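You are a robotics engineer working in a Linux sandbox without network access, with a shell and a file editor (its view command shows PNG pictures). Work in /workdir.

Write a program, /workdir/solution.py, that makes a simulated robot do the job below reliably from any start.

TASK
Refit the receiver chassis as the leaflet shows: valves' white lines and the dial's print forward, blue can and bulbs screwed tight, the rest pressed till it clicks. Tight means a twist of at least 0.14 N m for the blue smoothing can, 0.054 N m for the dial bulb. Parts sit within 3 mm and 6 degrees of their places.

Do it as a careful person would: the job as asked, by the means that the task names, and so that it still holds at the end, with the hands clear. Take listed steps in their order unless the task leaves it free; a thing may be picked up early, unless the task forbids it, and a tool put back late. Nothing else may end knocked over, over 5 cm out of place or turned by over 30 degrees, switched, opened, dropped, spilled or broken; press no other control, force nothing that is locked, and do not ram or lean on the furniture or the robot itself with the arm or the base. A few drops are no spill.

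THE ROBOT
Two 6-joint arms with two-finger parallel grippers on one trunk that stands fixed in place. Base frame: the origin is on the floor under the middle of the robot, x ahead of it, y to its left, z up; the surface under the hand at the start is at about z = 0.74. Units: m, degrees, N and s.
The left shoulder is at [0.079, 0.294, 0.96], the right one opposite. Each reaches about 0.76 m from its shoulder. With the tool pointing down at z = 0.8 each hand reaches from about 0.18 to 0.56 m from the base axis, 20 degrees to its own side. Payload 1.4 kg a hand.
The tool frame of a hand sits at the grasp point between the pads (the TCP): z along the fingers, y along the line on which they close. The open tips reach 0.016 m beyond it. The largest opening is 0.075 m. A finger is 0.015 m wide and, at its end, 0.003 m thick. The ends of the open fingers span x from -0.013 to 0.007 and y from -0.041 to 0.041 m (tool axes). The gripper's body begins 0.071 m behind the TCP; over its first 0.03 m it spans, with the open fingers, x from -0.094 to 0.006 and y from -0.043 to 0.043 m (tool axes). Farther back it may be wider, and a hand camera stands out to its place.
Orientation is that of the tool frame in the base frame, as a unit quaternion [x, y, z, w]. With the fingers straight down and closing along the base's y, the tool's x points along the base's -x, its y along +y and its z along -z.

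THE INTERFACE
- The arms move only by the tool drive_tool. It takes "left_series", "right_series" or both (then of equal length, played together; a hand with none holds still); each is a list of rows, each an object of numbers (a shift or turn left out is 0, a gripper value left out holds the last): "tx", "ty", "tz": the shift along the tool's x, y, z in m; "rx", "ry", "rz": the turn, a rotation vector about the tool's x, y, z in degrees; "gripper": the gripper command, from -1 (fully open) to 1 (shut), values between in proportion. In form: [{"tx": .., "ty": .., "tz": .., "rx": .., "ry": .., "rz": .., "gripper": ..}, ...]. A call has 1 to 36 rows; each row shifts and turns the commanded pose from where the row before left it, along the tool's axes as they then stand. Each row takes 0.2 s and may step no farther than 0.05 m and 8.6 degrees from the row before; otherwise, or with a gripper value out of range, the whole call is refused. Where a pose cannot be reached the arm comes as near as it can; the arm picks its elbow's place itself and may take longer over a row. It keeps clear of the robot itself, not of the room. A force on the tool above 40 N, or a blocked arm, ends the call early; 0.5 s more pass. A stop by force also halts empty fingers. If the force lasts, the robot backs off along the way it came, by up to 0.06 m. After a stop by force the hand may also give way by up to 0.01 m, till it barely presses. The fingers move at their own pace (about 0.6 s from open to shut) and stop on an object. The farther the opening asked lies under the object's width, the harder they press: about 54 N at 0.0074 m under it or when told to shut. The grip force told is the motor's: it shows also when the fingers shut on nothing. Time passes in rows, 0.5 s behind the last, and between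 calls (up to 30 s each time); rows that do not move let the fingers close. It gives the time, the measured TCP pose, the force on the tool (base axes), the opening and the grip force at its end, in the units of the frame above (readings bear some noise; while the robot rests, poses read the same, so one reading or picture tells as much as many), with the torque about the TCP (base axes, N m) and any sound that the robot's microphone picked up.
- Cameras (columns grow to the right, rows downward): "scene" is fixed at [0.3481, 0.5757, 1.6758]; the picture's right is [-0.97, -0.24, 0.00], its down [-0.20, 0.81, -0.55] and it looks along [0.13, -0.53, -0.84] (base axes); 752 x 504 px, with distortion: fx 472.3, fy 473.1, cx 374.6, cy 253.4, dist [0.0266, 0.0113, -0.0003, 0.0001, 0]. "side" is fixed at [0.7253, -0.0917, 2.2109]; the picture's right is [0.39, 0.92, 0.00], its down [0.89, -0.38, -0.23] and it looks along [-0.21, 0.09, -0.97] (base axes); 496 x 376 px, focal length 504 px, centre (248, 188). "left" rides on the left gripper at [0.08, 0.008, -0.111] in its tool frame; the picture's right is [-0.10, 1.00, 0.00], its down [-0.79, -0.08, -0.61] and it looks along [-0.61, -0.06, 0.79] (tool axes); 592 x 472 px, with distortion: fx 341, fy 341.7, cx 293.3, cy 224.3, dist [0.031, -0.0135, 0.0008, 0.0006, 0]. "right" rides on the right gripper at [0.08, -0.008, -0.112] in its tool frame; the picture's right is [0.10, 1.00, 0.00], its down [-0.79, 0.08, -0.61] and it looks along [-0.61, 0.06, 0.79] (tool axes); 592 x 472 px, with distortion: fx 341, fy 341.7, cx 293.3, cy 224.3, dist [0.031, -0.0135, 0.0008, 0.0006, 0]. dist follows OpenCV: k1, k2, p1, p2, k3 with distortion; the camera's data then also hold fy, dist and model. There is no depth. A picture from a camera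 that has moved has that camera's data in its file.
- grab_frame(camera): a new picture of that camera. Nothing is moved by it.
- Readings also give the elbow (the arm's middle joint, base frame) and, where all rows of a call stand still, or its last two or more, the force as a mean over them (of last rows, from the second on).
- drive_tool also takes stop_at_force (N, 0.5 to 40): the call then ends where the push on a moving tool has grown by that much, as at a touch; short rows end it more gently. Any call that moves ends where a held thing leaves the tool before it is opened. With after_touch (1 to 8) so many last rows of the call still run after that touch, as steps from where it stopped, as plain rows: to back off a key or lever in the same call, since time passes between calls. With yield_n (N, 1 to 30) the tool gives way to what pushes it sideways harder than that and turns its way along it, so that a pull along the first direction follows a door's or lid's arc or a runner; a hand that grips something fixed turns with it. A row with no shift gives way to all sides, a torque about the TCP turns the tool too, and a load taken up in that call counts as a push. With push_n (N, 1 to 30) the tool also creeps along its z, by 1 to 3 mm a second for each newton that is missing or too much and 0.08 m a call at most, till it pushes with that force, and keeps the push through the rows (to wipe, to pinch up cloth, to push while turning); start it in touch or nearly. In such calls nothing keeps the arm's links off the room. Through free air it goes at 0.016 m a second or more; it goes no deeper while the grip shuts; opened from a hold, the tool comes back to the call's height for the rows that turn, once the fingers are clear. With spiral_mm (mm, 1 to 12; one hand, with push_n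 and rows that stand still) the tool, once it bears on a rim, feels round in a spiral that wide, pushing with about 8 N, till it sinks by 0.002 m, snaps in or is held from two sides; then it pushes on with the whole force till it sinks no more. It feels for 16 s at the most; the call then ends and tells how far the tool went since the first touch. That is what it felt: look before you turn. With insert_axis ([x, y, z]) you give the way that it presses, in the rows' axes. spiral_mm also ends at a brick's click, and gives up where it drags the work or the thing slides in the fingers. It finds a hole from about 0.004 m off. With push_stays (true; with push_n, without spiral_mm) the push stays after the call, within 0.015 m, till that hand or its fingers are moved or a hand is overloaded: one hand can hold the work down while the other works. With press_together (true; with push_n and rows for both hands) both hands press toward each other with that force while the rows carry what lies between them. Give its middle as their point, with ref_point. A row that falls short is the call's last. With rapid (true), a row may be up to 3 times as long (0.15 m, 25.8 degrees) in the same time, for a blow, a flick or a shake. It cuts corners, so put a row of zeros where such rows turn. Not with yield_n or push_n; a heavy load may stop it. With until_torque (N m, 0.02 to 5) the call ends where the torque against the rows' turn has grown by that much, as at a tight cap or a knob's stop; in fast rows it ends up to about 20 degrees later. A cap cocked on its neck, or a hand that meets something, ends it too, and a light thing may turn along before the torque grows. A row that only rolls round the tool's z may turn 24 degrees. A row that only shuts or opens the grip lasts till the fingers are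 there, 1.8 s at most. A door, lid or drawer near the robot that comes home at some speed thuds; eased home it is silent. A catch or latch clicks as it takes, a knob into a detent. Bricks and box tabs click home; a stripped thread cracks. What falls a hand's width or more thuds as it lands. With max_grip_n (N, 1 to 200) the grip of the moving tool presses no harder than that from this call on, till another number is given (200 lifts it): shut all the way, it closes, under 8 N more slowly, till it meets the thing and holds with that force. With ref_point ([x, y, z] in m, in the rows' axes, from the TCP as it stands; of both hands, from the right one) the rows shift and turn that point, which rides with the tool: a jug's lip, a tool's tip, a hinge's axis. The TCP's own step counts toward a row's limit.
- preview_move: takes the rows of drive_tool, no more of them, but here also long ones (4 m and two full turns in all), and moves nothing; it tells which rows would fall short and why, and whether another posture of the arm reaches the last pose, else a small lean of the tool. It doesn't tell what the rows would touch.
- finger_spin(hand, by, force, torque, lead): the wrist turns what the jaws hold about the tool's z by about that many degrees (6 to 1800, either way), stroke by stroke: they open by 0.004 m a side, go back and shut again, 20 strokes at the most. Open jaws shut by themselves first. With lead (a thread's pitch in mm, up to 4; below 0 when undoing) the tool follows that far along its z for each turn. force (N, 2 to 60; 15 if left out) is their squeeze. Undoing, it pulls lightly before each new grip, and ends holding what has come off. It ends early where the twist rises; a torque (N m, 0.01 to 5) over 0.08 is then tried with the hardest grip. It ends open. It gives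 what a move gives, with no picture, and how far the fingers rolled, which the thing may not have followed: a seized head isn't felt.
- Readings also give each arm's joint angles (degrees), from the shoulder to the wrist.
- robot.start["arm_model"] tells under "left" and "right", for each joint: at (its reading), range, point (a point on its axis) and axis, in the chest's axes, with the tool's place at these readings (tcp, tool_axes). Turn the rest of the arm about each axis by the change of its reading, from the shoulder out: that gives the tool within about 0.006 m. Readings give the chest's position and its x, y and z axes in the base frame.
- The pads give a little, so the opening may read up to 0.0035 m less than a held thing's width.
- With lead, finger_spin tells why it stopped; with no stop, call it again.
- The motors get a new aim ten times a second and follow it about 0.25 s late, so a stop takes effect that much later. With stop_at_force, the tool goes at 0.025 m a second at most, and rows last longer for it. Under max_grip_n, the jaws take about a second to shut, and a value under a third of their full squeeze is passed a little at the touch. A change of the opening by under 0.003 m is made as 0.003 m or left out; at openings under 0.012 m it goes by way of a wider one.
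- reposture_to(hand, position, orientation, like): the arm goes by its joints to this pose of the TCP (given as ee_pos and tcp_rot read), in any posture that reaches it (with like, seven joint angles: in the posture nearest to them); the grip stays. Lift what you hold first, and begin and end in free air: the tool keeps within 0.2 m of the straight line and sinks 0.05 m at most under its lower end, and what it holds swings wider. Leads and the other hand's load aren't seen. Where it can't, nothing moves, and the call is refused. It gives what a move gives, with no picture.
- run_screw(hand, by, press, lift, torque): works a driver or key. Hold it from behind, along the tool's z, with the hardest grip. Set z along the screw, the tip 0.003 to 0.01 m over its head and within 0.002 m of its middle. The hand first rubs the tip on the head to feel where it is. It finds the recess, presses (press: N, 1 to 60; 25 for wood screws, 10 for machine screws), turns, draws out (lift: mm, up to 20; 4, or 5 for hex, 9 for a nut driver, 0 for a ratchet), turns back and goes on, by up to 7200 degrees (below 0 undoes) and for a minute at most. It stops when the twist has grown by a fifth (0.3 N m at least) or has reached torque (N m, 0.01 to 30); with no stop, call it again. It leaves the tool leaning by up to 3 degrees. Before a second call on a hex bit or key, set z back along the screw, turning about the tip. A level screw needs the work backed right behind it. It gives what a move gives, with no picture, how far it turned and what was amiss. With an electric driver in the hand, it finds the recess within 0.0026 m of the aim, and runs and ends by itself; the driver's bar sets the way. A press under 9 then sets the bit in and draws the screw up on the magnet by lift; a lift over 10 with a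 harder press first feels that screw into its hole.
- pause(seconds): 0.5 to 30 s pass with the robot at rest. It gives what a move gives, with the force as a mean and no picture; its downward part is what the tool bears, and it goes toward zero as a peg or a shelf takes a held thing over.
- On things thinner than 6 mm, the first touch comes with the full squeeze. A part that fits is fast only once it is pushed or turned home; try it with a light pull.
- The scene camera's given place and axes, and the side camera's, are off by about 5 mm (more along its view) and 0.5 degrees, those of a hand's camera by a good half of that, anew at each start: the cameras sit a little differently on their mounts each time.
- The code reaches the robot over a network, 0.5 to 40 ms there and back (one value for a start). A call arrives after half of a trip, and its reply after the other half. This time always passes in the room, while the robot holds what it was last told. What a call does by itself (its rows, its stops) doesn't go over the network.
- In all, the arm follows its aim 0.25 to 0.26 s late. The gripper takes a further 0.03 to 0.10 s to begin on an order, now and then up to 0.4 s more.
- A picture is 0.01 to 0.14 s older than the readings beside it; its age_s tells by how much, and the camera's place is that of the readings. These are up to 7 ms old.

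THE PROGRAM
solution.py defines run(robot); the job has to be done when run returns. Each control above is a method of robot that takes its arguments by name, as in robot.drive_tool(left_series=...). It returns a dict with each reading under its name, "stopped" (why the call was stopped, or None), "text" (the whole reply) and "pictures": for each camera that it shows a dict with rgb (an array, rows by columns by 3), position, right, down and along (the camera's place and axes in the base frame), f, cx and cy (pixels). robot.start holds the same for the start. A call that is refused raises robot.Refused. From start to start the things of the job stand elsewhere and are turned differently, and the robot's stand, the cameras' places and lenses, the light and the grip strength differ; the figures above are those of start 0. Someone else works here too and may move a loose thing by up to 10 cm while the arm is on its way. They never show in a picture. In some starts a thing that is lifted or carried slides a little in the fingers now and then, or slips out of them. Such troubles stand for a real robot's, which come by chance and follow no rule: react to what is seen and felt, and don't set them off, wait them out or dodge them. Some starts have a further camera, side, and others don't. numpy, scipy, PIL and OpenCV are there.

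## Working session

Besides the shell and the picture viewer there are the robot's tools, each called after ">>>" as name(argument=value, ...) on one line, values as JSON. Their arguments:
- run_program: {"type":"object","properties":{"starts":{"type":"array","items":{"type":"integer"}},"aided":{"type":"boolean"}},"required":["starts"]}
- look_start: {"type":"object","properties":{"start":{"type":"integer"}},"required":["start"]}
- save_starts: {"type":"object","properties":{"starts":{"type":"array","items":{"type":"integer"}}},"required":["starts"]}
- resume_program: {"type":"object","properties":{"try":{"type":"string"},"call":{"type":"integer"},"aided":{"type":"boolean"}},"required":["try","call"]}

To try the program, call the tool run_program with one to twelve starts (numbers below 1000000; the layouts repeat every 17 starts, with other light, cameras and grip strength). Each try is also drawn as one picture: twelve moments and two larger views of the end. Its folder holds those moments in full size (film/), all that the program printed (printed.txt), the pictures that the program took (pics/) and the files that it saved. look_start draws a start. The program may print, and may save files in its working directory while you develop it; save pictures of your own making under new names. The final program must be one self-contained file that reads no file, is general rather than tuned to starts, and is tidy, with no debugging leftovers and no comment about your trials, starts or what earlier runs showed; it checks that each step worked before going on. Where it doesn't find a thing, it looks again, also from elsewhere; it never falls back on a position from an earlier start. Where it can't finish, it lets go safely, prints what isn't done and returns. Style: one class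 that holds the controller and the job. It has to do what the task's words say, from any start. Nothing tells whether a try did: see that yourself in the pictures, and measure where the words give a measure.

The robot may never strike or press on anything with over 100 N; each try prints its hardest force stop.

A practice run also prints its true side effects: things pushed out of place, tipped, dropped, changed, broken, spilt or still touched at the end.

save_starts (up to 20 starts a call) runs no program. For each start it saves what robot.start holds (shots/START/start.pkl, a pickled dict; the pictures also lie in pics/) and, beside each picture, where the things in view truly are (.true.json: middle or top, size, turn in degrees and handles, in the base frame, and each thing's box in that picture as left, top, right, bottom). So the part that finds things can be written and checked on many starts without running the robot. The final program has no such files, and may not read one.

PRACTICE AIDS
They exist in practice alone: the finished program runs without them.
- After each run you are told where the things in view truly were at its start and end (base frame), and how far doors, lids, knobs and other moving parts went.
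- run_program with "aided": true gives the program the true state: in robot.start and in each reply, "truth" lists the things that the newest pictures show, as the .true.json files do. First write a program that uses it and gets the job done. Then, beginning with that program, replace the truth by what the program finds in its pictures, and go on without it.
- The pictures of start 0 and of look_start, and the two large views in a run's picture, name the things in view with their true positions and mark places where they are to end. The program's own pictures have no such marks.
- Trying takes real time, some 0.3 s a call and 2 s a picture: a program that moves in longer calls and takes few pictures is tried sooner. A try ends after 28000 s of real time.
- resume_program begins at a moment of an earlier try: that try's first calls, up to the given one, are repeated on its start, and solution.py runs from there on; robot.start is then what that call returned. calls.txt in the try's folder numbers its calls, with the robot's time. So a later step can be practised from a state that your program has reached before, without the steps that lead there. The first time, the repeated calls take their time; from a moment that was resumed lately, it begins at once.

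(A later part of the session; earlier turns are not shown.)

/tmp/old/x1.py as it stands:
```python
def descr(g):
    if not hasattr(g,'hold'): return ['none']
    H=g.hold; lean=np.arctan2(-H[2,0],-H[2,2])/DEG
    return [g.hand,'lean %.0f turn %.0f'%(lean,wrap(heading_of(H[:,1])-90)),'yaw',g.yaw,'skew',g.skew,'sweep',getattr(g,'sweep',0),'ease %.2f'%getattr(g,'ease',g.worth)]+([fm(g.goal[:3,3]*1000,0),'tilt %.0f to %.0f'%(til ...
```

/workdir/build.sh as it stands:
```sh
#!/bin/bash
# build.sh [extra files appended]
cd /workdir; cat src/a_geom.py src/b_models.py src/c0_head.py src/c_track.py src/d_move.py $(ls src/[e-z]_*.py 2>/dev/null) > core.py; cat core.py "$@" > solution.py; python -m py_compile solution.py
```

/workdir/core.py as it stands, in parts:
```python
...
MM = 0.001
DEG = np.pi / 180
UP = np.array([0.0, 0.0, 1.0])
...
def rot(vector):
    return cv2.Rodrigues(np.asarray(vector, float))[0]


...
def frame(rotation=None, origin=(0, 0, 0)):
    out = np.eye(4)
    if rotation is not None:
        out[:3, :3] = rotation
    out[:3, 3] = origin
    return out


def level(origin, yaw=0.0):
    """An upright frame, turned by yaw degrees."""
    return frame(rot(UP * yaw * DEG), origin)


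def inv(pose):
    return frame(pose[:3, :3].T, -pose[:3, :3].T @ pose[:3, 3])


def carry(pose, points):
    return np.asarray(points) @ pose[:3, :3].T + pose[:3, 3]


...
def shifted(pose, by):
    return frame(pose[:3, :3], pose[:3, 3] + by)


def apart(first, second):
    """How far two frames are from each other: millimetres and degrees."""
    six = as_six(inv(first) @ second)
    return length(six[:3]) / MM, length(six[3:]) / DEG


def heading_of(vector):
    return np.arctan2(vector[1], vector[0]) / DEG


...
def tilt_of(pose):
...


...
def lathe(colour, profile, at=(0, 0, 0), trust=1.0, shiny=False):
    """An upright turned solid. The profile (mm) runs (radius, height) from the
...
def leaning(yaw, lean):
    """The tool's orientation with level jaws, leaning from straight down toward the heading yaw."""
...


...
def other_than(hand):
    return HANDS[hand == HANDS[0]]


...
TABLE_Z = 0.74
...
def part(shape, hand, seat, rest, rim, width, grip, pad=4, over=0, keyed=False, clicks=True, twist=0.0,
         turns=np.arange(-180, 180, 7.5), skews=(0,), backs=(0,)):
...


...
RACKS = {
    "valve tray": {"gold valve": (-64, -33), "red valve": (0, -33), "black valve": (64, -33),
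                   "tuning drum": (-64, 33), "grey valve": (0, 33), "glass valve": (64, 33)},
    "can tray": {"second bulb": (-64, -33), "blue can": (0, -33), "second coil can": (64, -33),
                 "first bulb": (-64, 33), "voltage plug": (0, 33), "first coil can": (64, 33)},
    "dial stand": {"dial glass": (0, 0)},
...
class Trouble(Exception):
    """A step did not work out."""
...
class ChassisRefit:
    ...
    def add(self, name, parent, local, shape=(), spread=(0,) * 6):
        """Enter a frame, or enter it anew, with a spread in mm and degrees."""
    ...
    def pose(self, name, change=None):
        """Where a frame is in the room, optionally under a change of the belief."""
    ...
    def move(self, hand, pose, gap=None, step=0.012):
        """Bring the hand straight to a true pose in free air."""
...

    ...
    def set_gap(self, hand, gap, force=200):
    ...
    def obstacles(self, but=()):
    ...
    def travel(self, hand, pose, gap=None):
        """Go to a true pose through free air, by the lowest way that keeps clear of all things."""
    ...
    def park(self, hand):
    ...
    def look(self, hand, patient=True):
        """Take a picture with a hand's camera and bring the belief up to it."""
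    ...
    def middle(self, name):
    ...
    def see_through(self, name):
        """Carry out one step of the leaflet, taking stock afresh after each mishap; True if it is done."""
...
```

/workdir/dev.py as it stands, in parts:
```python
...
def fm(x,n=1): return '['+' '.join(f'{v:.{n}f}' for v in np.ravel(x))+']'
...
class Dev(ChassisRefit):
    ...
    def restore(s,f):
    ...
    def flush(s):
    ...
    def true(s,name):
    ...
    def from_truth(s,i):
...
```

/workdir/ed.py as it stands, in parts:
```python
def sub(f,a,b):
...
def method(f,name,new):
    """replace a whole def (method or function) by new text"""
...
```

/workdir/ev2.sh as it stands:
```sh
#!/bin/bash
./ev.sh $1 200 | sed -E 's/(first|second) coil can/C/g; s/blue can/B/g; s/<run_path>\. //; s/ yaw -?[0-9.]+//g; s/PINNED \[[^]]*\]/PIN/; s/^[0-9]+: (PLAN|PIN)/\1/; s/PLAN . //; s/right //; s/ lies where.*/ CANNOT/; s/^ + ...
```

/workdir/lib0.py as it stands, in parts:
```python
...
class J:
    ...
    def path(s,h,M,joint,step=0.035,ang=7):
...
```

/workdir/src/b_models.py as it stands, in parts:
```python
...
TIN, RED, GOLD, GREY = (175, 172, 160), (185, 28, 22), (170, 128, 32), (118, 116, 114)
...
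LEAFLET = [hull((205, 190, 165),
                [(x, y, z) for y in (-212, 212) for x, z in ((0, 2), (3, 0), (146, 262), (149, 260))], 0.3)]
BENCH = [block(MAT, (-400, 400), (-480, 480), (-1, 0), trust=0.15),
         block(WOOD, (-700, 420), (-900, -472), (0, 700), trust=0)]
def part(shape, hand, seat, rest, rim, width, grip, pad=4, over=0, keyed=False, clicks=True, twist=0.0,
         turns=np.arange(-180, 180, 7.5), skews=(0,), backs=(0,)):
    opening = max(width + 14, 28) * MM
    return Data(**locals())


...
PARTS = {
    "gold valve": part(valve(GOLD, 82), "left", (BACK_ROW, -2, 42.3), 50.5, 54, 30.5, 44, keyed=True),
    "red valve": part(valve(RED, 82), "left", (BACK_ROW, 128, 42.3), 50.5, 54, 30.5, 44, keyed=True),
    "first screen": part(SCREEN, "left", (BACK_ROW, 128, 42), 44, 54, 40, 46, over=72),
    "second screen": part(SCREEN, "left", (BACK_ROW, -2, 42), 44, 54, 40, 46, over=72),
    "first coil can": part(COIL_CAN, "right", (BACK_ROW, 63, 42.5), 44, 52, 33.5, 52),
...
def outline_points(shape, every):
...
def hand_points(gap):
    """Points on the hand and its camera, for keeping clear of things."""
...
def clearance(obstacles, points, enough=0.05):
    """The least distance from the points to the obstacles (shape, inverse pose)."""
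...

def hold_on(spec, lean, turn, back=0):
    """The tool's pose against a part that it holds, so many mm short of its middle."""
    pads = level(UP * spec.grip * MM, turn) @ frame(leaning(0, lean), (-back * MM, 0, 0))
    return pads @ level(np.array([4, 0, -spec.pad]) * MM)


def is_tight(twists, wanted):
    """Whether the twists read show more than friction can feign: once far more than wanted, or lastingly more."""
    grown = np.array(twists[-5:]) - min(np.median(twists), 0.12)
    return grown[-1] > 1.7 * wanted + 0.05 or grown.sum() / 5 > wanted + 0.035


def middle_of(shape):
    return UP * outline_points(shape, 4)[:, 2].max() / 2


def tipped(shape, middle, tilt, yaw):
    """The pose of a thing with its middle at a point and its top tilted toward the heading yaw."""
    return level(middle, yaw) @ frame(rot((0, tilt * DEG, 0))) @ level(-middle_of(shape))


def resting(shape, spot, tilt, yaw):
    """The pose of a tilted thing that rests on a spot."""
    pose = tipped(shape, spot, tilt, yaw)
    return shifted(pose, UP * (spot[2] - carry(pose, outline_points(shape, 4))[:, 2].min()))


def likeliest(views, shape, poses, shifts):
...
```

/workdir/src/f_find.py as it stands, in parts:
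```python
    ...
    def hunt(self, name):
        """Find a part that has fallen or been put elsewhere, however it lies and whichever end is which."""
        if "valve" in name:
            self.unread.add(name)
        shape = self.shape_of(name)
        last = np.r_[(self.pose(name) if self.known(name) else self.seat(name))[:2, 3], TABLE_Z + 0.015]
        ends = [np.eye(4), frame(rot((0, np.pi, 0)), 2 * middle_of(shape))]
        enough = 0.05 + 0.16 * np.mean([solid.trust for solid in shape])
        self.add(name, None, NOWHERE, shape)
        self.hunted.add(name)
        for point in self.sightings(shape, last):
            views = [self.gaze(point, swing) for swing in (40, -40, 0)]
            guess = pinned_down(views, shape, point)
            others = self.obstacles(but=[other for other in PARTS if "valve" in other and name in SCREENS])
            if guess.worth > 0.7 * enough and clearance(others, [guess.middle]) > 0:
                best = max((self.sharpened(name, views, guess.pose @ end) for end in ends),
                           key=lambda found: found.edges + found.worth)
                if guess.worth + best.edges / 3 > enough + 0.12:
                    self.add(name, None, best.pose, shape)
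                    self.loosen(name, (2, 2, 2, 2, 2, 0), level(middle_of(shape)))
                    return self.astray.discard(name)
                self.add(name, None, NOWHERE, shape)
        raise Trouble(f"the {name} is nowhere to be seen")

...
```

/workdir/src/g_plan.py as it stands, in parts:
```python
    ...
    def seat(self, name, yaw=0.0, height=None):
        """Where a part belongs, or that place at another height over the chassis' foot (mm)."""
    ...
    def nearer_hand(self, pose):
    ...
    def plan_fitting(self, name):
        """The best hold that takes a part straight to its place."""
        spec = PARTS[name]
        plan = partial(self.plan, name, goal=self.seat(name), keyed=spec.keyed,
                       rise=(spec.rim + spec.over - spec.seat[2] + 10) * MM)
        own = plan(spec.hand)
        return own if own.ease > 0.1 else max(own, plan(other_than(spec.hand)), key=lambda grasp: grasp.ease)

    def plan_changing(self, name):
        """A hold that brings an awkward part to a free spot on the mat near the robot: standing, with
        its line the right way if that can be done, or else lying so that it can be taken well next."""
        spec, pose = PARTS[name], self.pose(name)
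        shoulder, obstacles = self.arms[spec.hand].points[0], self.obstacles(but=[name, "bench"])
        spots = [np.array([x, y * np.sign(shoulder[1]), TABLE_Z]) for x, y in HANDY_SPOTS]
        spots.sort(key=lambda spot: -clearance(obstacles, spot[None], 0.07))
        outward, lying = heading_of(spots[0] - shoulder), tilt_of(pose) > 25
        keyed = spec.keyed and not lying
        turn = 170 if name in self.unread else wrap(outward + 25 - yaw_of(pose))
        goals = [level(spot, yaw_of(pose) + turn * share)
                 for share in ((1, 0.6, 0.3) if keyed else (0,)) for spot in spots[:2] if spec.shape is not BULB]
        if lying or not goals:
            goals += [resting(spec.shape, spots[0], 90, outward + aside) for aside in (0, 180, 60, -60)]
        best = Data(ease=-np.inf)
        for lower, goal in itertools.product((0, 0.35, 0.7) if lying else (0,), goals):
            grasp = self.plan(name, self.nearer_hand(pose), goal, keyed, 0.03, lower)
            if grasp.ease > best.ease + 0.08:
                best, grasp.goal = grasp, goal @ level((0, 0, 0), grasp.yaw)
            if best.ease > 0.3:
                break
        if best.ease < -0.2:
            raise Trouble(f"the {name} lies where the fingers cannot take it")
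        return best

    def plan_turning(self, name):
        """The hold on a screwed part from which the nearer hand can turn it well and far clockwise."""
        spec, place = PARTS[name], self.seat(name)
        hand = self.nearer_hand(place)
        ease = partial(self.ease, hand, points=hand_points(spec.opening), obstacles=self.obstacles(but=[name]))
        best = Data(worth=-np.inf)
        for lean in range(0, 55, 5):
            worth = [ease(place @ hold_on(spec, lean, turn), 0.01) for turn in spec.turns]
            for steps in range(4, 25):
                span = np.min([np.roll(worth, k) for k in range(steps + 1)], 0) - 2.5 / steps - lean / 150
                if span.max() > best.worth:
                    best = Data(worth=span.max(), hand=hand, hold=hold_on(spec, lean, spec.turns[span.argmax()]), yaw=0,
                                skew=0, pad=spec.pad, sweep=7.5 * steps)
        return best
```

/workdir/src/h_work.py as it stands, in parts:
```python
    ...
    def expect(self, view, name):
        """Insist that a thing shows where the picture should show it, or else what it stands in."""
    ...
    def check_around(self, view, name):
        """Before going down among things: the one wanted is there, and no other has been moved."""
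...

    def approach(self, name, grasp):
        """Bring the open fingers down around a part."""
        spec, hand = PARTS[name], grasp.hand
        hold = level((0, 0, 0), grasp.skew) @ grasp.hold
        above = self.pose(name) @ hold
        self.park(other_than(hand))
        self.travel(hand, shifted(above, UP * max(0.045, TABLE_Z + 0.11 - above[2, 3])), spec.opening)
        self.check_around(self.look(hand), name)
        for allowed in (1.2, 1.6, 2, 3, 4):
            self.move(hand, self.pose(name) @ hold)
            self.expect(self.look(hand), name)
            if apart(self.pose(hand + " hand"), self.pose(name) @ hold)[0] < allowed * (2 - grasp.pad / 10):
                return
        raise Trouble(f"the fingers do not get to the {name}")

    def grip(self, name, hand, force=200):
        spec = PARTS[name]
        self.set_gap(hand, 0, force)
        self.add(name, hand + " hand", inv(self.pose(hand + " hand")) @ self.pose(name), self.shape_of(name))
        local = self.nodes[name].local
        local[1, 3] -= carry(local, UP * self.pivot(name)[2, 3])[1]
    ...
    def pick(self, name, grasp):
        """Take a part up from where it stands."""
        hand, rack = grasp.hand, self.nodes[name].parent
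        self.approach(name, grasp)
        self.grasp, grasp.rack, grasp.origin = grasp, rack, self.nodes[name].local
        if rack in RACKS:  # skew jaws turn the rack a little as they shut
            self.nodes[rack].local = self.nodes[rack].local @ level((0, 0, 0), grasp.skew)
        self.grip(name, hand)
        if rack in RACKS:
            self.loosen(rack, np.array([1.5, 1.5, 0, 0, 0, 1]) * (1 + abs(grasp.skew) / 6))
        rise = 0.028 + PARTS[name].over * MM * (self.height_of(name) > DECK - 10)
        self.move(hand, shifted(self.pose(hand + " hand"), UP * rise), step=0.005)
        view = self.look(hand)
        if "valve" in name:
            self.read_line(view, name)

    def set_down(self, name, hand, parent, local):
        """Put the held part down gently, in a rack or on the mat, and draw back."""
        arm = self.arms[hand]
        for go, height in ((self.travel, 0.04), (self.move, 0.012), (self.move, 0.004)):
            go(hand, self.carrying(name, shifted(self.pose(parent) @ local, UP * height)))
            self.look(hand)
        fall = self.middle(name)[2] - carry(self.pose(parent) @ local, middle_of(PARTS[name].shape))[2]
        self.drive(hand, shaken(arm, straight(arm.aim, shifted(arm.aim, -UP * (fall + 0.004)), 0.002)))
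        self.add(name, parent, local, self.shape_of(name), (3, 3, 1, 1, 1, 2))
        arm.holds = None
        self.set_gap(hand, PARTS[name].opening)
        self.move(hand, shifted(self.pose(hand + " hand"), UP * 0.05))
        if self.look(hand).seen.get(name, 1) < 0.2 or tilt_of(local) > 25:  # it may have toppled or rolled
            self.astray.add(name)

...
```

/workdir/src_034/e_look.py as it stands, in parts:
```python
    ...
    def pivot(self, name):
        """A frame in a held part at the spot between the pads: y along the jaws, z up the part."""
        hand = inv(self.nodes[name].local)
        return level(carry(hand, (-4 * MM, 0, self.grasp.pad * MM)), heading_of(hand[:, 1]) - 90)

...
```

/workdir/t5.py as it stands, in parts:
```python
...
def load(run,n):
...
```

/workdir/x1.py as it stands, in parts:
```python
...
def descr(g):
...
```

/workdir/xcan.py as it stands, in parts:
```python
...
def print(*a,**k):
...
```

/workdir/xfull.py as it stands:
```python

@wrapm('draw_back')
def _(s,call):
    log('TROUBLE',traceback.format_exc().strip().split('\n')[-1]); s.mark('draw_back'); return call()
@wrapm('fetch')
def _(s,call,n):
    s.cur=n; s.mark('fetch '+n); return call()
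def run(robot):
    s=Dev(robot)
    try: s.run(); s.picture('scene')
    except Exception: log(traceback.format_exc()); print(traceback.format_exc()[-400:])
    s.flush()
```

View /workdir/v/a.png

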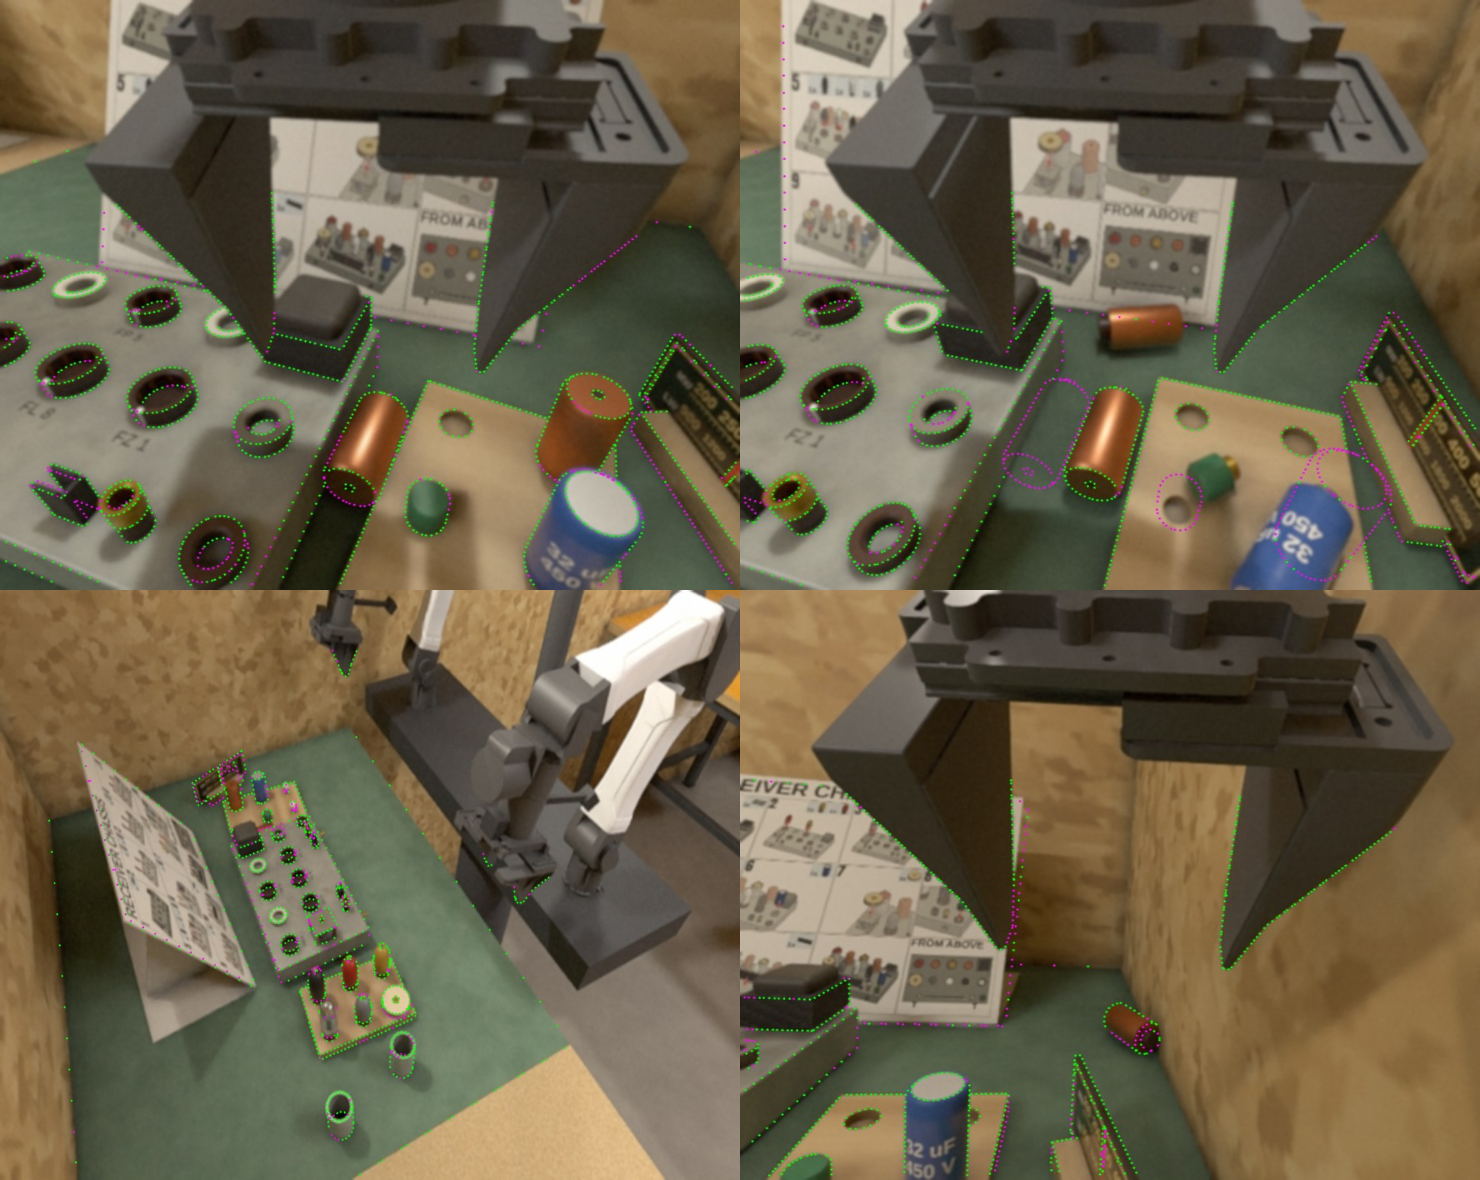

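```bash
cd /workdir && cp -r src src_039 && cat > /tmp/e1.py <<'EOF'
import sys; sys.path.insert(0,'/workdir')
from ed import *
sub('src/b_models.py','''         turns=np.arange(-180, 180, 7.5), skews=(0,), backs=(0,)):
    opening = max(width + 14, 28) * MM
''','''         turns=np.arange(-180, 180, 7.5), skews=(0,), backs=(0,)):
    opening, leans, endwise = max(width + 14, 28) * MM, range(0, 75, 5), False
''')
method('src/b_models.py','hold_on','''
def hold_on(spec, lean, turn, back=0):
    """The tool's pose against a part that it holds, so many mm short of its middle."""
    jaws = rot((spec.endwise * np.pi / 2, 0, 0)) @ leaning(0, lean)
    pads = level(UP * spec.grip * MM, turn) @ frame(jaws, (-back * MM, 0, 0))
    return pads @ level(np.array([4, 0, -spec.pad]) * MM)


def ways_to_hold(spec, pose):
    """The usual way for a part that stands. For one that lies: across it, end to end, or askew."""
    if tilt_of(pose) < 25:
        return [spec]
    half = middle_of(spec.shape)[2] / MM
    ways = [{"grip": spec.grip * share} for share in (1, 0.65, 0.3)]
    if half < 35.5:
        ways.append({"grip": half, "endwise": True, "leans": (90, -90), "opening": min(2 * half + 14, 75) * MM})
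    ways += [{"grip": half * share, "skews": (-15, 15, -30, 30), "opening": min(spec.opening + 0.016, 0.075)}
             for share in (1.5, 0.6)]
    lying = {**vars(spec), "pad": max(spec.pad + 2, 11), "skews": (0,), "leans": sorted(range(-150, 155, 10), key=abs)}
    return [Data(**{**lying, **way}) for way in ways]


def swivelled(pose, spec, degrees):
    """A part's pose when skew jaws have turned it about the spot that they shut on."""
    spot = carry(pose, UP * spec.grip * MM)
    return level(spot, degrees) @ shifted(pose, -spot)
''')
method('src/g_plan.py','plan','''
    def plan(self, name, spec, hand, goal, keyed, rise):
        """The most upright hold of this kind on a part that suits both where it is and where it goes."""
        source, turns, points = self.pose(name), np.array(spec.turns), hand_points(spec.opening)
        ease = partial(self.ease, hand, points=points, obstacles=self.obstacles(but=[name]),
                       at_tips=0.0025 if tilt_of(source) > 25 else 0.006)
        best = Data(worth=-np.inf, ease=-np.inf)
        for lean, skew, back in itertools.product(spec.leans, spec.skews, spec.backs):
            cost = abs(lean) / 150 + abs(skew) / 70 + back / 200
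            if best.worth > 1 - cost:
                continue
            holds = np.array([hold_on(spec, lean, turn, back) for turn in turns])
            tools = swivelled(source, spec, skew) @ holds
            taking = np.array([ease(tool, 0.04) for tool in tools])
            if skew and tilt_of(source) > 25:
                taking -= [clearance([(spec.shape, inv(source))], carry(tool, points)) < 0.002 for tool in tools]
            if taking.max() - cost < best.worth:
                continue
            putting = np.array([ease(goal @ hold, rise) for hold in holds])
            hidden = np.maximum(np.abs(turns) - 45, 0) / 150 * ("valve" in name)  # its line should face the camera
            take, put = taking.argmax(), putting.argmax()
            if keyed:
                take = put = (np.minimum(taking, putting) - hidden).argmax()
            least = min(taking[take], putting[put])
            if least - cost - keyed * hidden[take] > best.worth:
                best = Data(worth=least - cost - keyed * hidden[take], ease=least, hand=hand, hold=holds[take],
                            yaw=turns[put] - turns[take], skew=skew, spec=spec)
        return best
''')
sub('src/g_plan.py','''        spec = PARTS[name]
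        plan = partial(self.plan, name, goal''','''        spec = ways_to_hold(PARTS[name], self.pose(name))[0]
        plan = partial(self.plan, name, spec, goal''')
sub('src/g_plan.py','''        for lower, goal in itertools.product((0, 0.35, 0.7) if lying else (0,), goals):
            grasp = self.plan(name, self.nearer_hand(pose), goal, keyed, 0.03, lower)
''','''        for way, goal in itertools.product(ways_to_hold(spec, pose), goals):
            grasp = self.plan(name, way, self.nearer_hand(pose), goal, keyed, 0.03)
''')
sub('src/g_plan.py','skew=0, pad=spec.pad, sweep','skew=0, spec=spec, sweep')
sub('src/e_look.py','self.grasp.pad * MM','self.grasp.spec.pad * MM')
EOF
python /tmp/e1.py; ./build.sh; cat > t40.py <<'EOF'
# planner coverage for cans lying at random near the tray
from t5 import *
log=lambda *a:0
import random
def setup(i,n):
    st=pickle.load(open(f'/workdir/shots/{i}/start.pkl','rb'))
    s=Dev(Data(start=st,Refused=Exception)); s.from_truth(i); s.unread=set()
    import json,glob
    for f in glob.glob(f'/workdir/shots/{i}/pics/*.true.json'):
        for t in json.load(open(f))['things']:
            if 'leaf' in t['name']: L=t
    s.add('leaflet',None,level(L['centre'][:2]+[.74],L['yaw']+90)@level((-.075,0,0)),LEAFLET)
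    for m in PARTS:
        if m==n: break
        s.add(m,'chassis',inv(s.pose('chassis'))@s.seat(m),PARTS[m].shape)
    return s
def sample_pose(s,n,rng):
    sh=PARTS[n].shape; pts=np.vstack([outline_points(sh,3),outline_points([lathe(TIN,[(PARTS[n].width/2,z) for z in (20,30,40,50)])],3)]) if PARTS[n].width>30 and 'drum' not in n else outline_points(sh,3)
    obs=[(x if x is not BENCH else x[1:],b) for x,b in s.obstacles(but=[n])]; c=s.pose(n)[:2,3]
    while 1:
        p=np.r_[c+rng.normal(0,.08,2),.74]; yaw=rng.uniform(-180,180); X=resting(sh,p,90,yaw)
        if clearance(obs,carry(X,pts))>0.0005 and p[1]>-.46 and p[0]<.74: break
    d=rot(UP*(yaw+90)*DEG)[:,0]*.001
    for k in range(int(rng.exponential(80))):
        if clearance(obs,carry(shifted(X,d),pts))<0.0003 or X[0,3]<.25: break
        X=shifted(X,d)
    return X
if __name__=='__main__':
  for k in range(int(sys.argv[1]),int(sys.argv[2])):
    rng=np.random.default_rng(k); n=['first coil can','second coil can','blue can'][k%3]; s=setup(k%17,n)
    X=sample_pose(s,n,rng); s.add(n,None,X,PARTS[n].shape); out=[k,n[:6],fm(s.middle(n)[:2]*1000,0),'%d'%heading_of(X[:,2])]; t=time.time()
    try:
        for _ in range(3):
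            g=s.plan_fitting(n)
            if g.ease>.1: out+=['| FIT',g.hand[0],'%.2f'%g.ease]; break
            g=s.plan_changing(n); out+=['|',g.hand[0],'END' if g.spec.endwise else 'g%d'%g.spec.grip,'s%d'%g.skew if g.skew else '','%.2f'%g.ease,'t%d'%tilt_of(g.goal)]; s.nodes[n].local=g.goal
    except Trouble as e: out+=['| NO']
    print(*out,'%.0fs'%(time.time()-t),flush=True)
EOF
(timeout 560 python t40.py 0 40 > /tmp/a.txt 2>&1 &) ; timeout 560 python t40.py 40 80 > /tmp/b.txt 2>&1; sleep 5; cat /tmp/a.txt /tmp/b.txt | wc -l;  cat /tmp/a.txt /tmp/b.txt | grep -v "^[^|]*| FIT"
```

```text
16
Traceback (most recent call last):
  File "/workdir/t40.py", line 30, in <module>
    rng=np.random.default_rng(k); n=['first coil can','second coil can','blue can'][k%3]; s=setup(k%17,n)
                                                                                            ~~~~~^^^^^^^^
  File "/workdir/t40.py", line 12, in setup
    s.add('leaflet',None,level(L['centre'][:2]+[.74],L['yaw']+90)@level((-.075,0,0)),LEAFLET)
                               ^
UnboundLocalError: cannot access local variable 'L' where it is not associated with a value
Traceback (most recent call last):
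  File "/workdir/t40.py", line 30, in <module>
    rng=np.random.default_rng(k); n=['first coil can','second coil can','blue can'][k%3]; s=setup(k%17,n)
                                                                                            ~~~~~^^^^^^^^
  File "/workdir/t40.py", line 12, in setup
    s.add('leaflet',None,level(L['centre'][:2]+[.74],L['yaw']+90)@level((-.075,0,0)),LEAFLET)
                               ^
UnboundLocalError: cannot access local variable 'L' where it is not associated with a value
```

```bash
cd /workdir && grep -h "SEEK leaflet" runs/03[5-9]*/log.txt | head -12; python - <<'EOF'
import re
s=open('/workdir/t40.py').read()
a=s.index('    import json,glob'); b=s.index("    for m in PARTS")
s=s[:a]+"    s.add('leaflet',None,level((.745,s.pose('chassis')[1,3],.74)),LEAFLET)\n"+s[b:]
open('/workdir/t40.py','w').write(s)
EOF
(timeout 560 python t40.py 0 40 > /tmp/a.txt 2>&1 &) ; timeout 560 python t40.py 40 80 > /tmp/b.txt 2>&1; sleep 5; cat /tmp/a.txt /tmp/b.txt | wc -l;  cat /tmp/a.txt /tmp/b.txt | grep -v "^[^|]*| FIT"
```

```text
SEEK leaflet scene camera True [774 27] -1.4
SEEK leaflet scene camera True [706 45] -0.3
SEEK leaflet scene camera True [730 -30] -4.3
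SEEK leaflet scene camera True [765 -96] -2.0
SEEK leaflet scene camera True [761 -80] 6.8
SEEK leaflet scene camera True [693 -68] 3.9
SEEK leaflet scene camera True [712 106] -3.9
SEEK leaflet scene camera True [780 -57] 1.9
SEEK leaflet scene camera True [776 59] 4.7
SEEK leaflet scene camera True [752 3] -12.5
SEEK leaflet scene camera True [765 -87] -1.0
SEEK leaflet scene camera True [694 -77] 3.7
27
1 second [392 -428] 14 | r g52  -0.10 t90 | FIT r 0.44 94s
3 first  [657 -345] -179 | r g52  0.73 t0 | FIT r 0.55 5s
4 second [667 -389] -44 | r g52  0.70 t90 | FIT r 0.45 5s
6 first  [716 -68] -47 | NO 68s
7 second [476 -405] -102 | r g52  0.65 t90 | FIT r 0.44 9s
8 blue c [401 -389] -65 | r g36  0.88 t90 | FIT r 0.99 17s
9 first  [630 -358] 175 | r g19 s15 0.55 t90 | FIT l 0.91 91s
10 second [678 -180] -26 | r g49 s15 0.07 t90 | FIT r 0.44 81s
12 first  [697 -186] 14 | NO 67s
13 second [656 -401] 147 | r g49 s15 0.91 t0 | FIT r 1.00 37s
15 first  [659 -374] -51 | r g33  0.79 t90 | FIT l 0.90 14s
16 second [642 -335] -126 | r g52  0.38 t90 | FIT l 0.91 12s
40 second [626 -445] 152 | r g52  -0.12 t0 | FIT r 1.00 102s
41 blue c [576 -371] -58 | r g56  0.95 t90 | FIT r 0.99 6s
42 first  [651 -451] 171 | NO 111s
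43 second [682 -257] 141 | r g33  0.78 t90 | FIT l 0.91 23s
45 first  [690 -234] 100 | NO 111s
46 second [703 -410] -149 | r g19 s-15 0.17 t0 | FIT r 1.00 120s
47 blue c [580 -379] -88 | r g56  0.91 t90 | FIT r 0.99 7s
48 first  [592 -268] 130 | r g33  0.94 t90 | FIT l 0.91 24s
```

```bash
cd /workdir && cat > /tmp/e2.py <<'EOF'
import sys; sys.path.insert(0,'/workdir')
from ed import *
sub('src/g_plan.py','''        best = Data(worth=-np.inf, ease=-np.inf)
        for lean, skew, back''','''        best, takeable = Data(worth=-np.inf, ease=-np.inf), -np.inf
        for lean, skew, back''')
sub('src/g_plan.py','''            if taking.max() - cost < best.worth:
                continue
''','''            takeable = max(takeable, taking.max())
            if taking.max() - cost < best.worth:
                continue
''')
sub('src/g_plan.py','''skew=skew, spec=spec)
        return best
''','''skew=skew, spec=spec)
        best.takeable = takeable
        return best
''')
sub('src/g_plan.py','''        for way, goal in itertools.product(ways_to_hold(spec, pose), goals):
            grasp = self.plan(name, way, self.nearer_hand(pose), goal, keyed, 0.03)
            if grasp.ease > best.ease + 0.08:
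                best, grasp.goal = grasp, goal @ level((0, 0, 0), grasp.yaw)
            if best.ease > 0.3:
                break
''','''        for way in ways_to_hold(spec, pose):
            for goal in goals:
                grasp = self.plan(name, way, self.nearer_hand(pose), goal, keyed, 0.03)
                if grasp.ease > best.ease + 0.08:
                    best, grasp.goal = grasp, goal @ level((0, 0, 0), grasp.yaw)
                if best.ease > 0.3:
                    return best
                if grasp.takeable < max(best.ease + 0.08, -0.2):
                    break
''')
sub('src/g_plan.py','''                taking -= [clearance([(spec.shape, inv(source))], carry(tool, points)) < 0.002 for tool in tools]
''','''                for k in np.flatnonzero(taking > -0.5):
                    taking[k] -= 2 * (clearance([(spec.shape, inv(source))], carry(tools[k], points)) < 0.002)
''')
method('src/h_work.py','approach','''
    def approach(self, name, grasp):
        """Bring the open fingers down around a part."""
        spec, hand = grasp.spec, grasp.hand

        def tool():
            return swivelled(self.pose(name), spec, grasp.skew) @ grasp.hold

        self.park(other_than(hand))
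        self.travel(hand, shifted(tool(), UP * max(0.045, TABLE_Z + 0.11 - tool()[2, 3])), spec.opening)
        self.check_around(self.look(hand), name)
        for allowed in (1.2, 1.6, 2, 3, 4):
            self.move(hand, tool())
            view = self.look(hand)
            if name not in self.hunted:  # a fallen part may lie too deep in shadow to show
                self.expect(view, name)
            if apart(self.pose(hand + " hand"), tool())[0] < allowed * (2 - spec.pad / 10):
                return
        raise Trouble(f"the fingers do not get to the {name}")
''')
sub('src/h_work.py','''        self.grip(name, hand)
        if rack in RACKS:
            self.loosen''','''        elif grasp.skew:
            self.nodes[name].local = swivelled(grasp.origin, grasp.spec, grasp.skew)
        self.grip(name, hand)
        if rack in RACKS:
            self.loosen''')
sub('src/h_work.py','''        self.set_gap(hand, PARTS[name].opening)
        self.move(hand, shifted(self.pose(hand + " hand"), UP * 0.05))''','''        self.set_gap(hand, self.grasp.spec.opening)
        self.move(hand, shifted(self.pose(hand + " hand"), UP * 0.05))''')
sub('src/f_find.py','''            if guess.worth > 0.7 * enough and clearance(others, [guess.middle]) > 0:
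''','''            if guess.worth > enough * (0.7 if clearance(others, [guess.middle]) > 0 else 2):
''')
EOF
python /tmp/e2.py; ./build.sh; cat > t41.py <<'EOF'
from t5 import *
log=lambda *a:0
for run,n,name in (('039_start56',44,'first coil can'),('036_start37',155,None)):
    s=Dev.__new__(Dev); s.restore(f'runs/{run}/my/ck{n}.pkl'); name=name or list(s.hunted)[0]; t=time.time()
    print(name,fm(s.middle(name)*1000),heading_of(s.pose(name)[:,2]),s.arms['right'].points[0], s.pose('bench')[:2,3])
    for way in ways_to_hold(PARTS[name],s.pose(name)):
        g=s.plan(name,way,'right',resting(way.shape,(.32,-.05,.74),90,90),False,.03); print(way.grip,way.endwise,g.skew,'%.2f %.2f'%(g.takeable,g.ease),'%.0fs'%(time.time()-t))
    try: g=s.plan_changing(name); print(descr(g))
    except Trouble as e: print(e)
EOF
ls runs/036_start37/my/ck*; python t41.py
```

```text
runs/036_start37/my/ck106.pkl
runs/036_start37/my/ck111.pkl
runs/036_start37/my/ck119.pkl
runs/036_start37/my/ck127.pkl
runs/036_start37/my/ck133.pkl
runs/036_start37/my/ck140.pkl
runs/036_start37/my/ck142.pkl
runs/036_start37/my/ck147.pkl
runs/036_start37/my/ck155.pkl
runs/036_start37/my/ck160.pkl
runs/036_start37/my/ck164.pkl
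runs/036_start37/my/ck19.pkl
runs/036_start37/my/ck26.pkl
runs/036_start37/my/ck36.pkl
runs/036_start37/my/ck41.pkl
runs/036_start37/my/ck50.pkl
runs/036_start37/my/ck58.pkl
runs/036_start37/my/ck63.pkl
runs/036_start37/my/ck70.pkl
runs/036_start37/my/ck81.pkl
runs/036_start37/my/ck86.pkl
runs/036_start37/my/ck95.pkl
first coil can [548.7 -185.1 759.2] 178.51315095069717 [ 0.06 -0.3   0.92] [0.59 0.  ]
52 False 0 -0.52 -0.76 1s
33.800000000000004 False 0 -0.56 -0.71 2s
15.6 False 0 -0.57 -0.70 3s
33.0 True 0 0.92 0.92 3s
49.5 False 15 -0.32 -0.50 8s
19.8 False 15 -0.51 -0.55 13s
['right', 'lean 90 turn -38', 'yaw', np.float64(52.5), 'skew', 0, 'sweep', 0, 'ease 0.90', '[296 -73 757]', 'tilt 90 to 44']Traceback (most recent call last):
  File "/workdir/t41.py", line 4, in <module>
    s=Dev.__new__(Dev); s.restore(f'runs/{run}/my/ck{n}.pkl'); name=name or list(s.hunted)[0]; t=time.time()
                                                                                 ^^^^^^^^
AttributeError: 'Dev' object has no attribute 'hunted'. Did you mean: 'hunt'?
```

```bash
cd /workdir && grep "=== hunt" runs/036_start37/log.txt; sed -i "s/('039_start56',44,'first coil can'),('036_start37',155,None)/('036_start37',155,sys.argv[1]),/" t41.py; python t41.py "$(grep '=== hunt' runs/036_start37/log.txt | head -1 | sed -E 's/=== hunt (.*) \(.*/\1/')"
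```

```text
=== hunt second coil can (call 147)
second coil can [725.9 -446.0 756.7] 30.00274305862682 [ 0.06 -0.3   0.92] [0.61 0.  ]
52 False 0 -0.30 -0.30 1s
33.800000000000004 False 0 -0.50 -0.58 2s
15.6 False 0 -0.50 -0.56 2s
33.0 True 0 -1.21 -1.21 3s
49.5 False 15 -0.28 -0.34 6s
19.8 False 15 -0.51 -0.62 9s
the second coil can lies where the fingers cannot take it
```

```bash
cd /workdir && sed -i 's/-0.2):/-0.4):/; s/best.ease < -0.2:/best.ease < -0.4:/' src/g_plan.py && grep -n "0\.4" src/g_plan.py; cat > x2.py <<'EOF'
def run(robot):
    s=Dev(robot,'039_start56',44)
    try:
        print(s.see_through('first coil can'))
    except Exception: log(traceback.format_exc()); print(traceback.format_exc()[-600:])
    s.flush()
EOF
./build.sh dev.py x1.py xfull.py x2.py; sed -n 42,47p runs/039_start56/calls.txt | cut -c1-120
```

```text
88:                if grasp.takeable < max(best.ease + 0.08, -0.4):
90:        if best.ease < -0.4:
42 103.8 s grab_frame
43 108.3 s drive_tool
44 108.3 s grab_frame
45 139.1 s reposture_to
46 139.8 s reposture_to
47 142.1 s drive_tool
```

>>> resume_program(try="039_start56", call=43, aided=true)

```text
start 56: the program ran to its end; ended at 265 s after 52 calls; force stops 0; side effects: none; picture: runs/040_start56/film.png
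truly, at the start (base frame, m): receiver chassis middle [0.525, -0.005, 0.784], turned -90.0 degrees; black dial glass middle [0.596, -0.382, 0.774], turned -158.0 degrees; red valve middle [0.512, 0.222, 0.787], turned -69.0 degrees; gold valve middle [0.448, 0.227, 0.787], turned -129.0 degrees; grey valve middle [0.517, 0.288, 0.783], turned -84.0 degrees; glass valve middle [0.58, 0.284, 0.792], turned -109.0 degrees; black valve middle [0.576, 0.218, 0.789], turned -54.0 degrees; cream tuning drum middle [0.453, 0.293, 0.758], turned -94.0 degrees; copper coil can middle [0.59, -0.232, 0.779], turned -95.0 degrees; silver valve screen middle [0.487, 0.378, 0.771], turned -105.0 degrees; copper coil can middle [0.584, -0.298, 0.779], turned -95.0 degrees; silver valve screen middle [0.616, 0.41, 0.771], turned -118.0 degrees; blue smoothing can middle [0.52, -0.292, 0.781], turned -95.0 degrees; green voltage plug middle [0.526, -0.226, 0.758], turned -95.0 degrees; dial bulb middle [0.462, -0.221, 0.761], turned -95.0 degrees; dial bulb middle [0.457, -0.287, 0.761], turned -95.0 degrees
truly, at the end (base frame, m): receiver chassis middle [0.525, -0.005, 0.784], turned -90.0 degrees; black dial glass middle [0.596, -0.382, 0.774], turned -158.0 degrees; red valve middle [0.512, 0.222, 0.787], turned -69.0 degrees; gold valve middle [0.448, 0.227, 0.787], turned -129.0 degrees; grey valve middle [0.517, 0.288, 0.783], turned -84.0 degrees; glass valve middle [0.58, 0.284, 0.792], turned -109.0 degrees; black valve middle [0.576, 0.218, 0.789], turned -54.0 degrees; cream tuning drum middle [0.453, 0.293, 0.758], turned -94.0 degrees; copper coil can middle [0.593, 0.058, 0.816], turned -98.0 degrees; silver valve screen middle [0.487, 0.378, 0.771], turned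 -105.0 degrees; copper coil can middle [0.584, -0.298, 0.779], turned -95.0 degrees; silver valve screen middle [0.616, 0.41, 0.771], turned -118.0 degrees; blue smoothing can middle [0.52, -0.293, 0.781], turned -95.0 degrees; green voltage plug middle [0.525, -0.227, 0.758], turned -97.0 degrees; dial bulb middle [0.462, -0.222, 0.761], turned -95.0 degrees; dial bulb middle [0.456, -0.287, 0.761], turned -95.0 degrees
True
```

```bash
cd /workdir && ./ev2.sh 040_start56; cat > x2.py <<'EOF'
def run(robot):
    s=Dev(robot,'036_start37',155); s.hunted={'second coil can'}
    try:
        print(s.see_through('second coil can'))
    except Exception: log(traceback.format_exc()); print(traceback.format_exc()[-600:])
    s.flush()
EOF
./build.sh dev.py x1.py xfull.py x2.py
```

```text
: fitting left lean 20 turn 165 ease -0.56;: changing lean 90 turn -38 ease 0.90 [296 -73 757] tilt 90 to 44;PIN 0.61 [322 -50 757] t93/44;T [330 -51 757] tilt 90 ;fitting left lean 70 turn -15 ease 0.18;95: LEFT C snap;
```

>>> resume_program(try="036_start37", call=154, aided=true)

```text
start 37: the program ran to its end; ended at 619 s after 81 calls; force stops 0; side effects: none; picture: runs/041_start37/film.png
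truly, at the start (base frame, m): receiver chassis middle [0.606, -0.011, 0.784], turned -93.0 degrees; black dial glass middle [0.503, -0.393, 0.774], turned -169.0 degrees; red valve middle [0.507, 0.234, 0.787], turned -70.0 degrees; gold valve middle [0.443, 0.24, 0.787], turned -130.0 degrees; grey valve middle [0.513, 0.3, 0.783], turned -85.0 degrees; glass valve middle [0.577, 0.294, 0.792], turned -110.0 degrees; black valve middle [0.571, 0.228, 0.789], turned -55.0 degrees; cream tuning drum middle [0.449, 0.306, 0.758], turned -95.0 degrees; copper coil can middle [0.58, -0.235, 0.779], turned -90.0 degrees; silver valve screen middle [0.517, 0.415, 0.771], turned -97.0 degrees; copper coil can middle [0.58, -0.301, 0.779], turned -90.0 degrees; silver valve screen middle [0.626, 0.412, 0.771], turned -108.0 degrees; blue smoothing can middle [0.516, -0.301, 0.781], turned -90.0 degrees; green voltage plug middle [0.516, -0.235, 0.758], turned -90.0 degrees; dial bulb middle [0.452, -0.235, 0.761], turned -90.0 degrees; dial bulb middle [0.452, -0.301, 0.761], turned -90.0 degrees
truly, at the end (base frame, m): receiver chassis middle [0.606, -0.011, 0.784], turned -93.0 degrees; black dial glass middle [0.503, -0.393, 0.774], turned -169.0 degrees; red valve middle [0.679, 0.114, 0.823], turned -93.0 degrees; gold valve middle [0.673, -0.016, 0.823], turned -93.0 degrees; grey valve middle [0.512, 0.3, 0.783], turned -85.0 degrees; glass valve middle [0.576, 0.294, 0.792], turned -110.0 degrees; black valve middle [0.57, 0.228, 0.789], turned -55.0 degrees; cream tuning drum middle [0.449, 0.306, 0.758], turned -95.0 degrees; copper coil can middle [0.676, 0.049, 0.816], turned -46.0 degrees; silver valve screen middle [0.679, 0.114, 0.813], turned -130.0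 degrees; copper coil can middle [0.731, -0.445, 0.757], turned 111.0 degrees; silver valve screen middle [0.673, -0.016, 0.813], turned -134.0 degrees; blue smoothing can middle [0.515, -0.301, 0.781], turned -90.0 degrees; green voltage plug middle [0.515, -0.235, 0.758], turned -90.0 degrees; dial bulb middle [0.451, -0.235, 0.761], turned -90.0 degrees; dial bulb middle [0.451, -0.301, 0.761], turned -90.0 degrees
At the second coil can: the second coil can is not where it was.
At the second coil can: the fingers do not get to the second coil can.
At the second coil can: the second coil can is not where it was.
At the second coil can: the second coil can lies where the fingers cannot take it.
At the second coil can: the second coil can lies where the fingers cannot take it.
At the second coil can: the second coil can lies where the fingers cannot take it.
At the second coil can: the second coil can lies where the fingers cannot take it.
False
```

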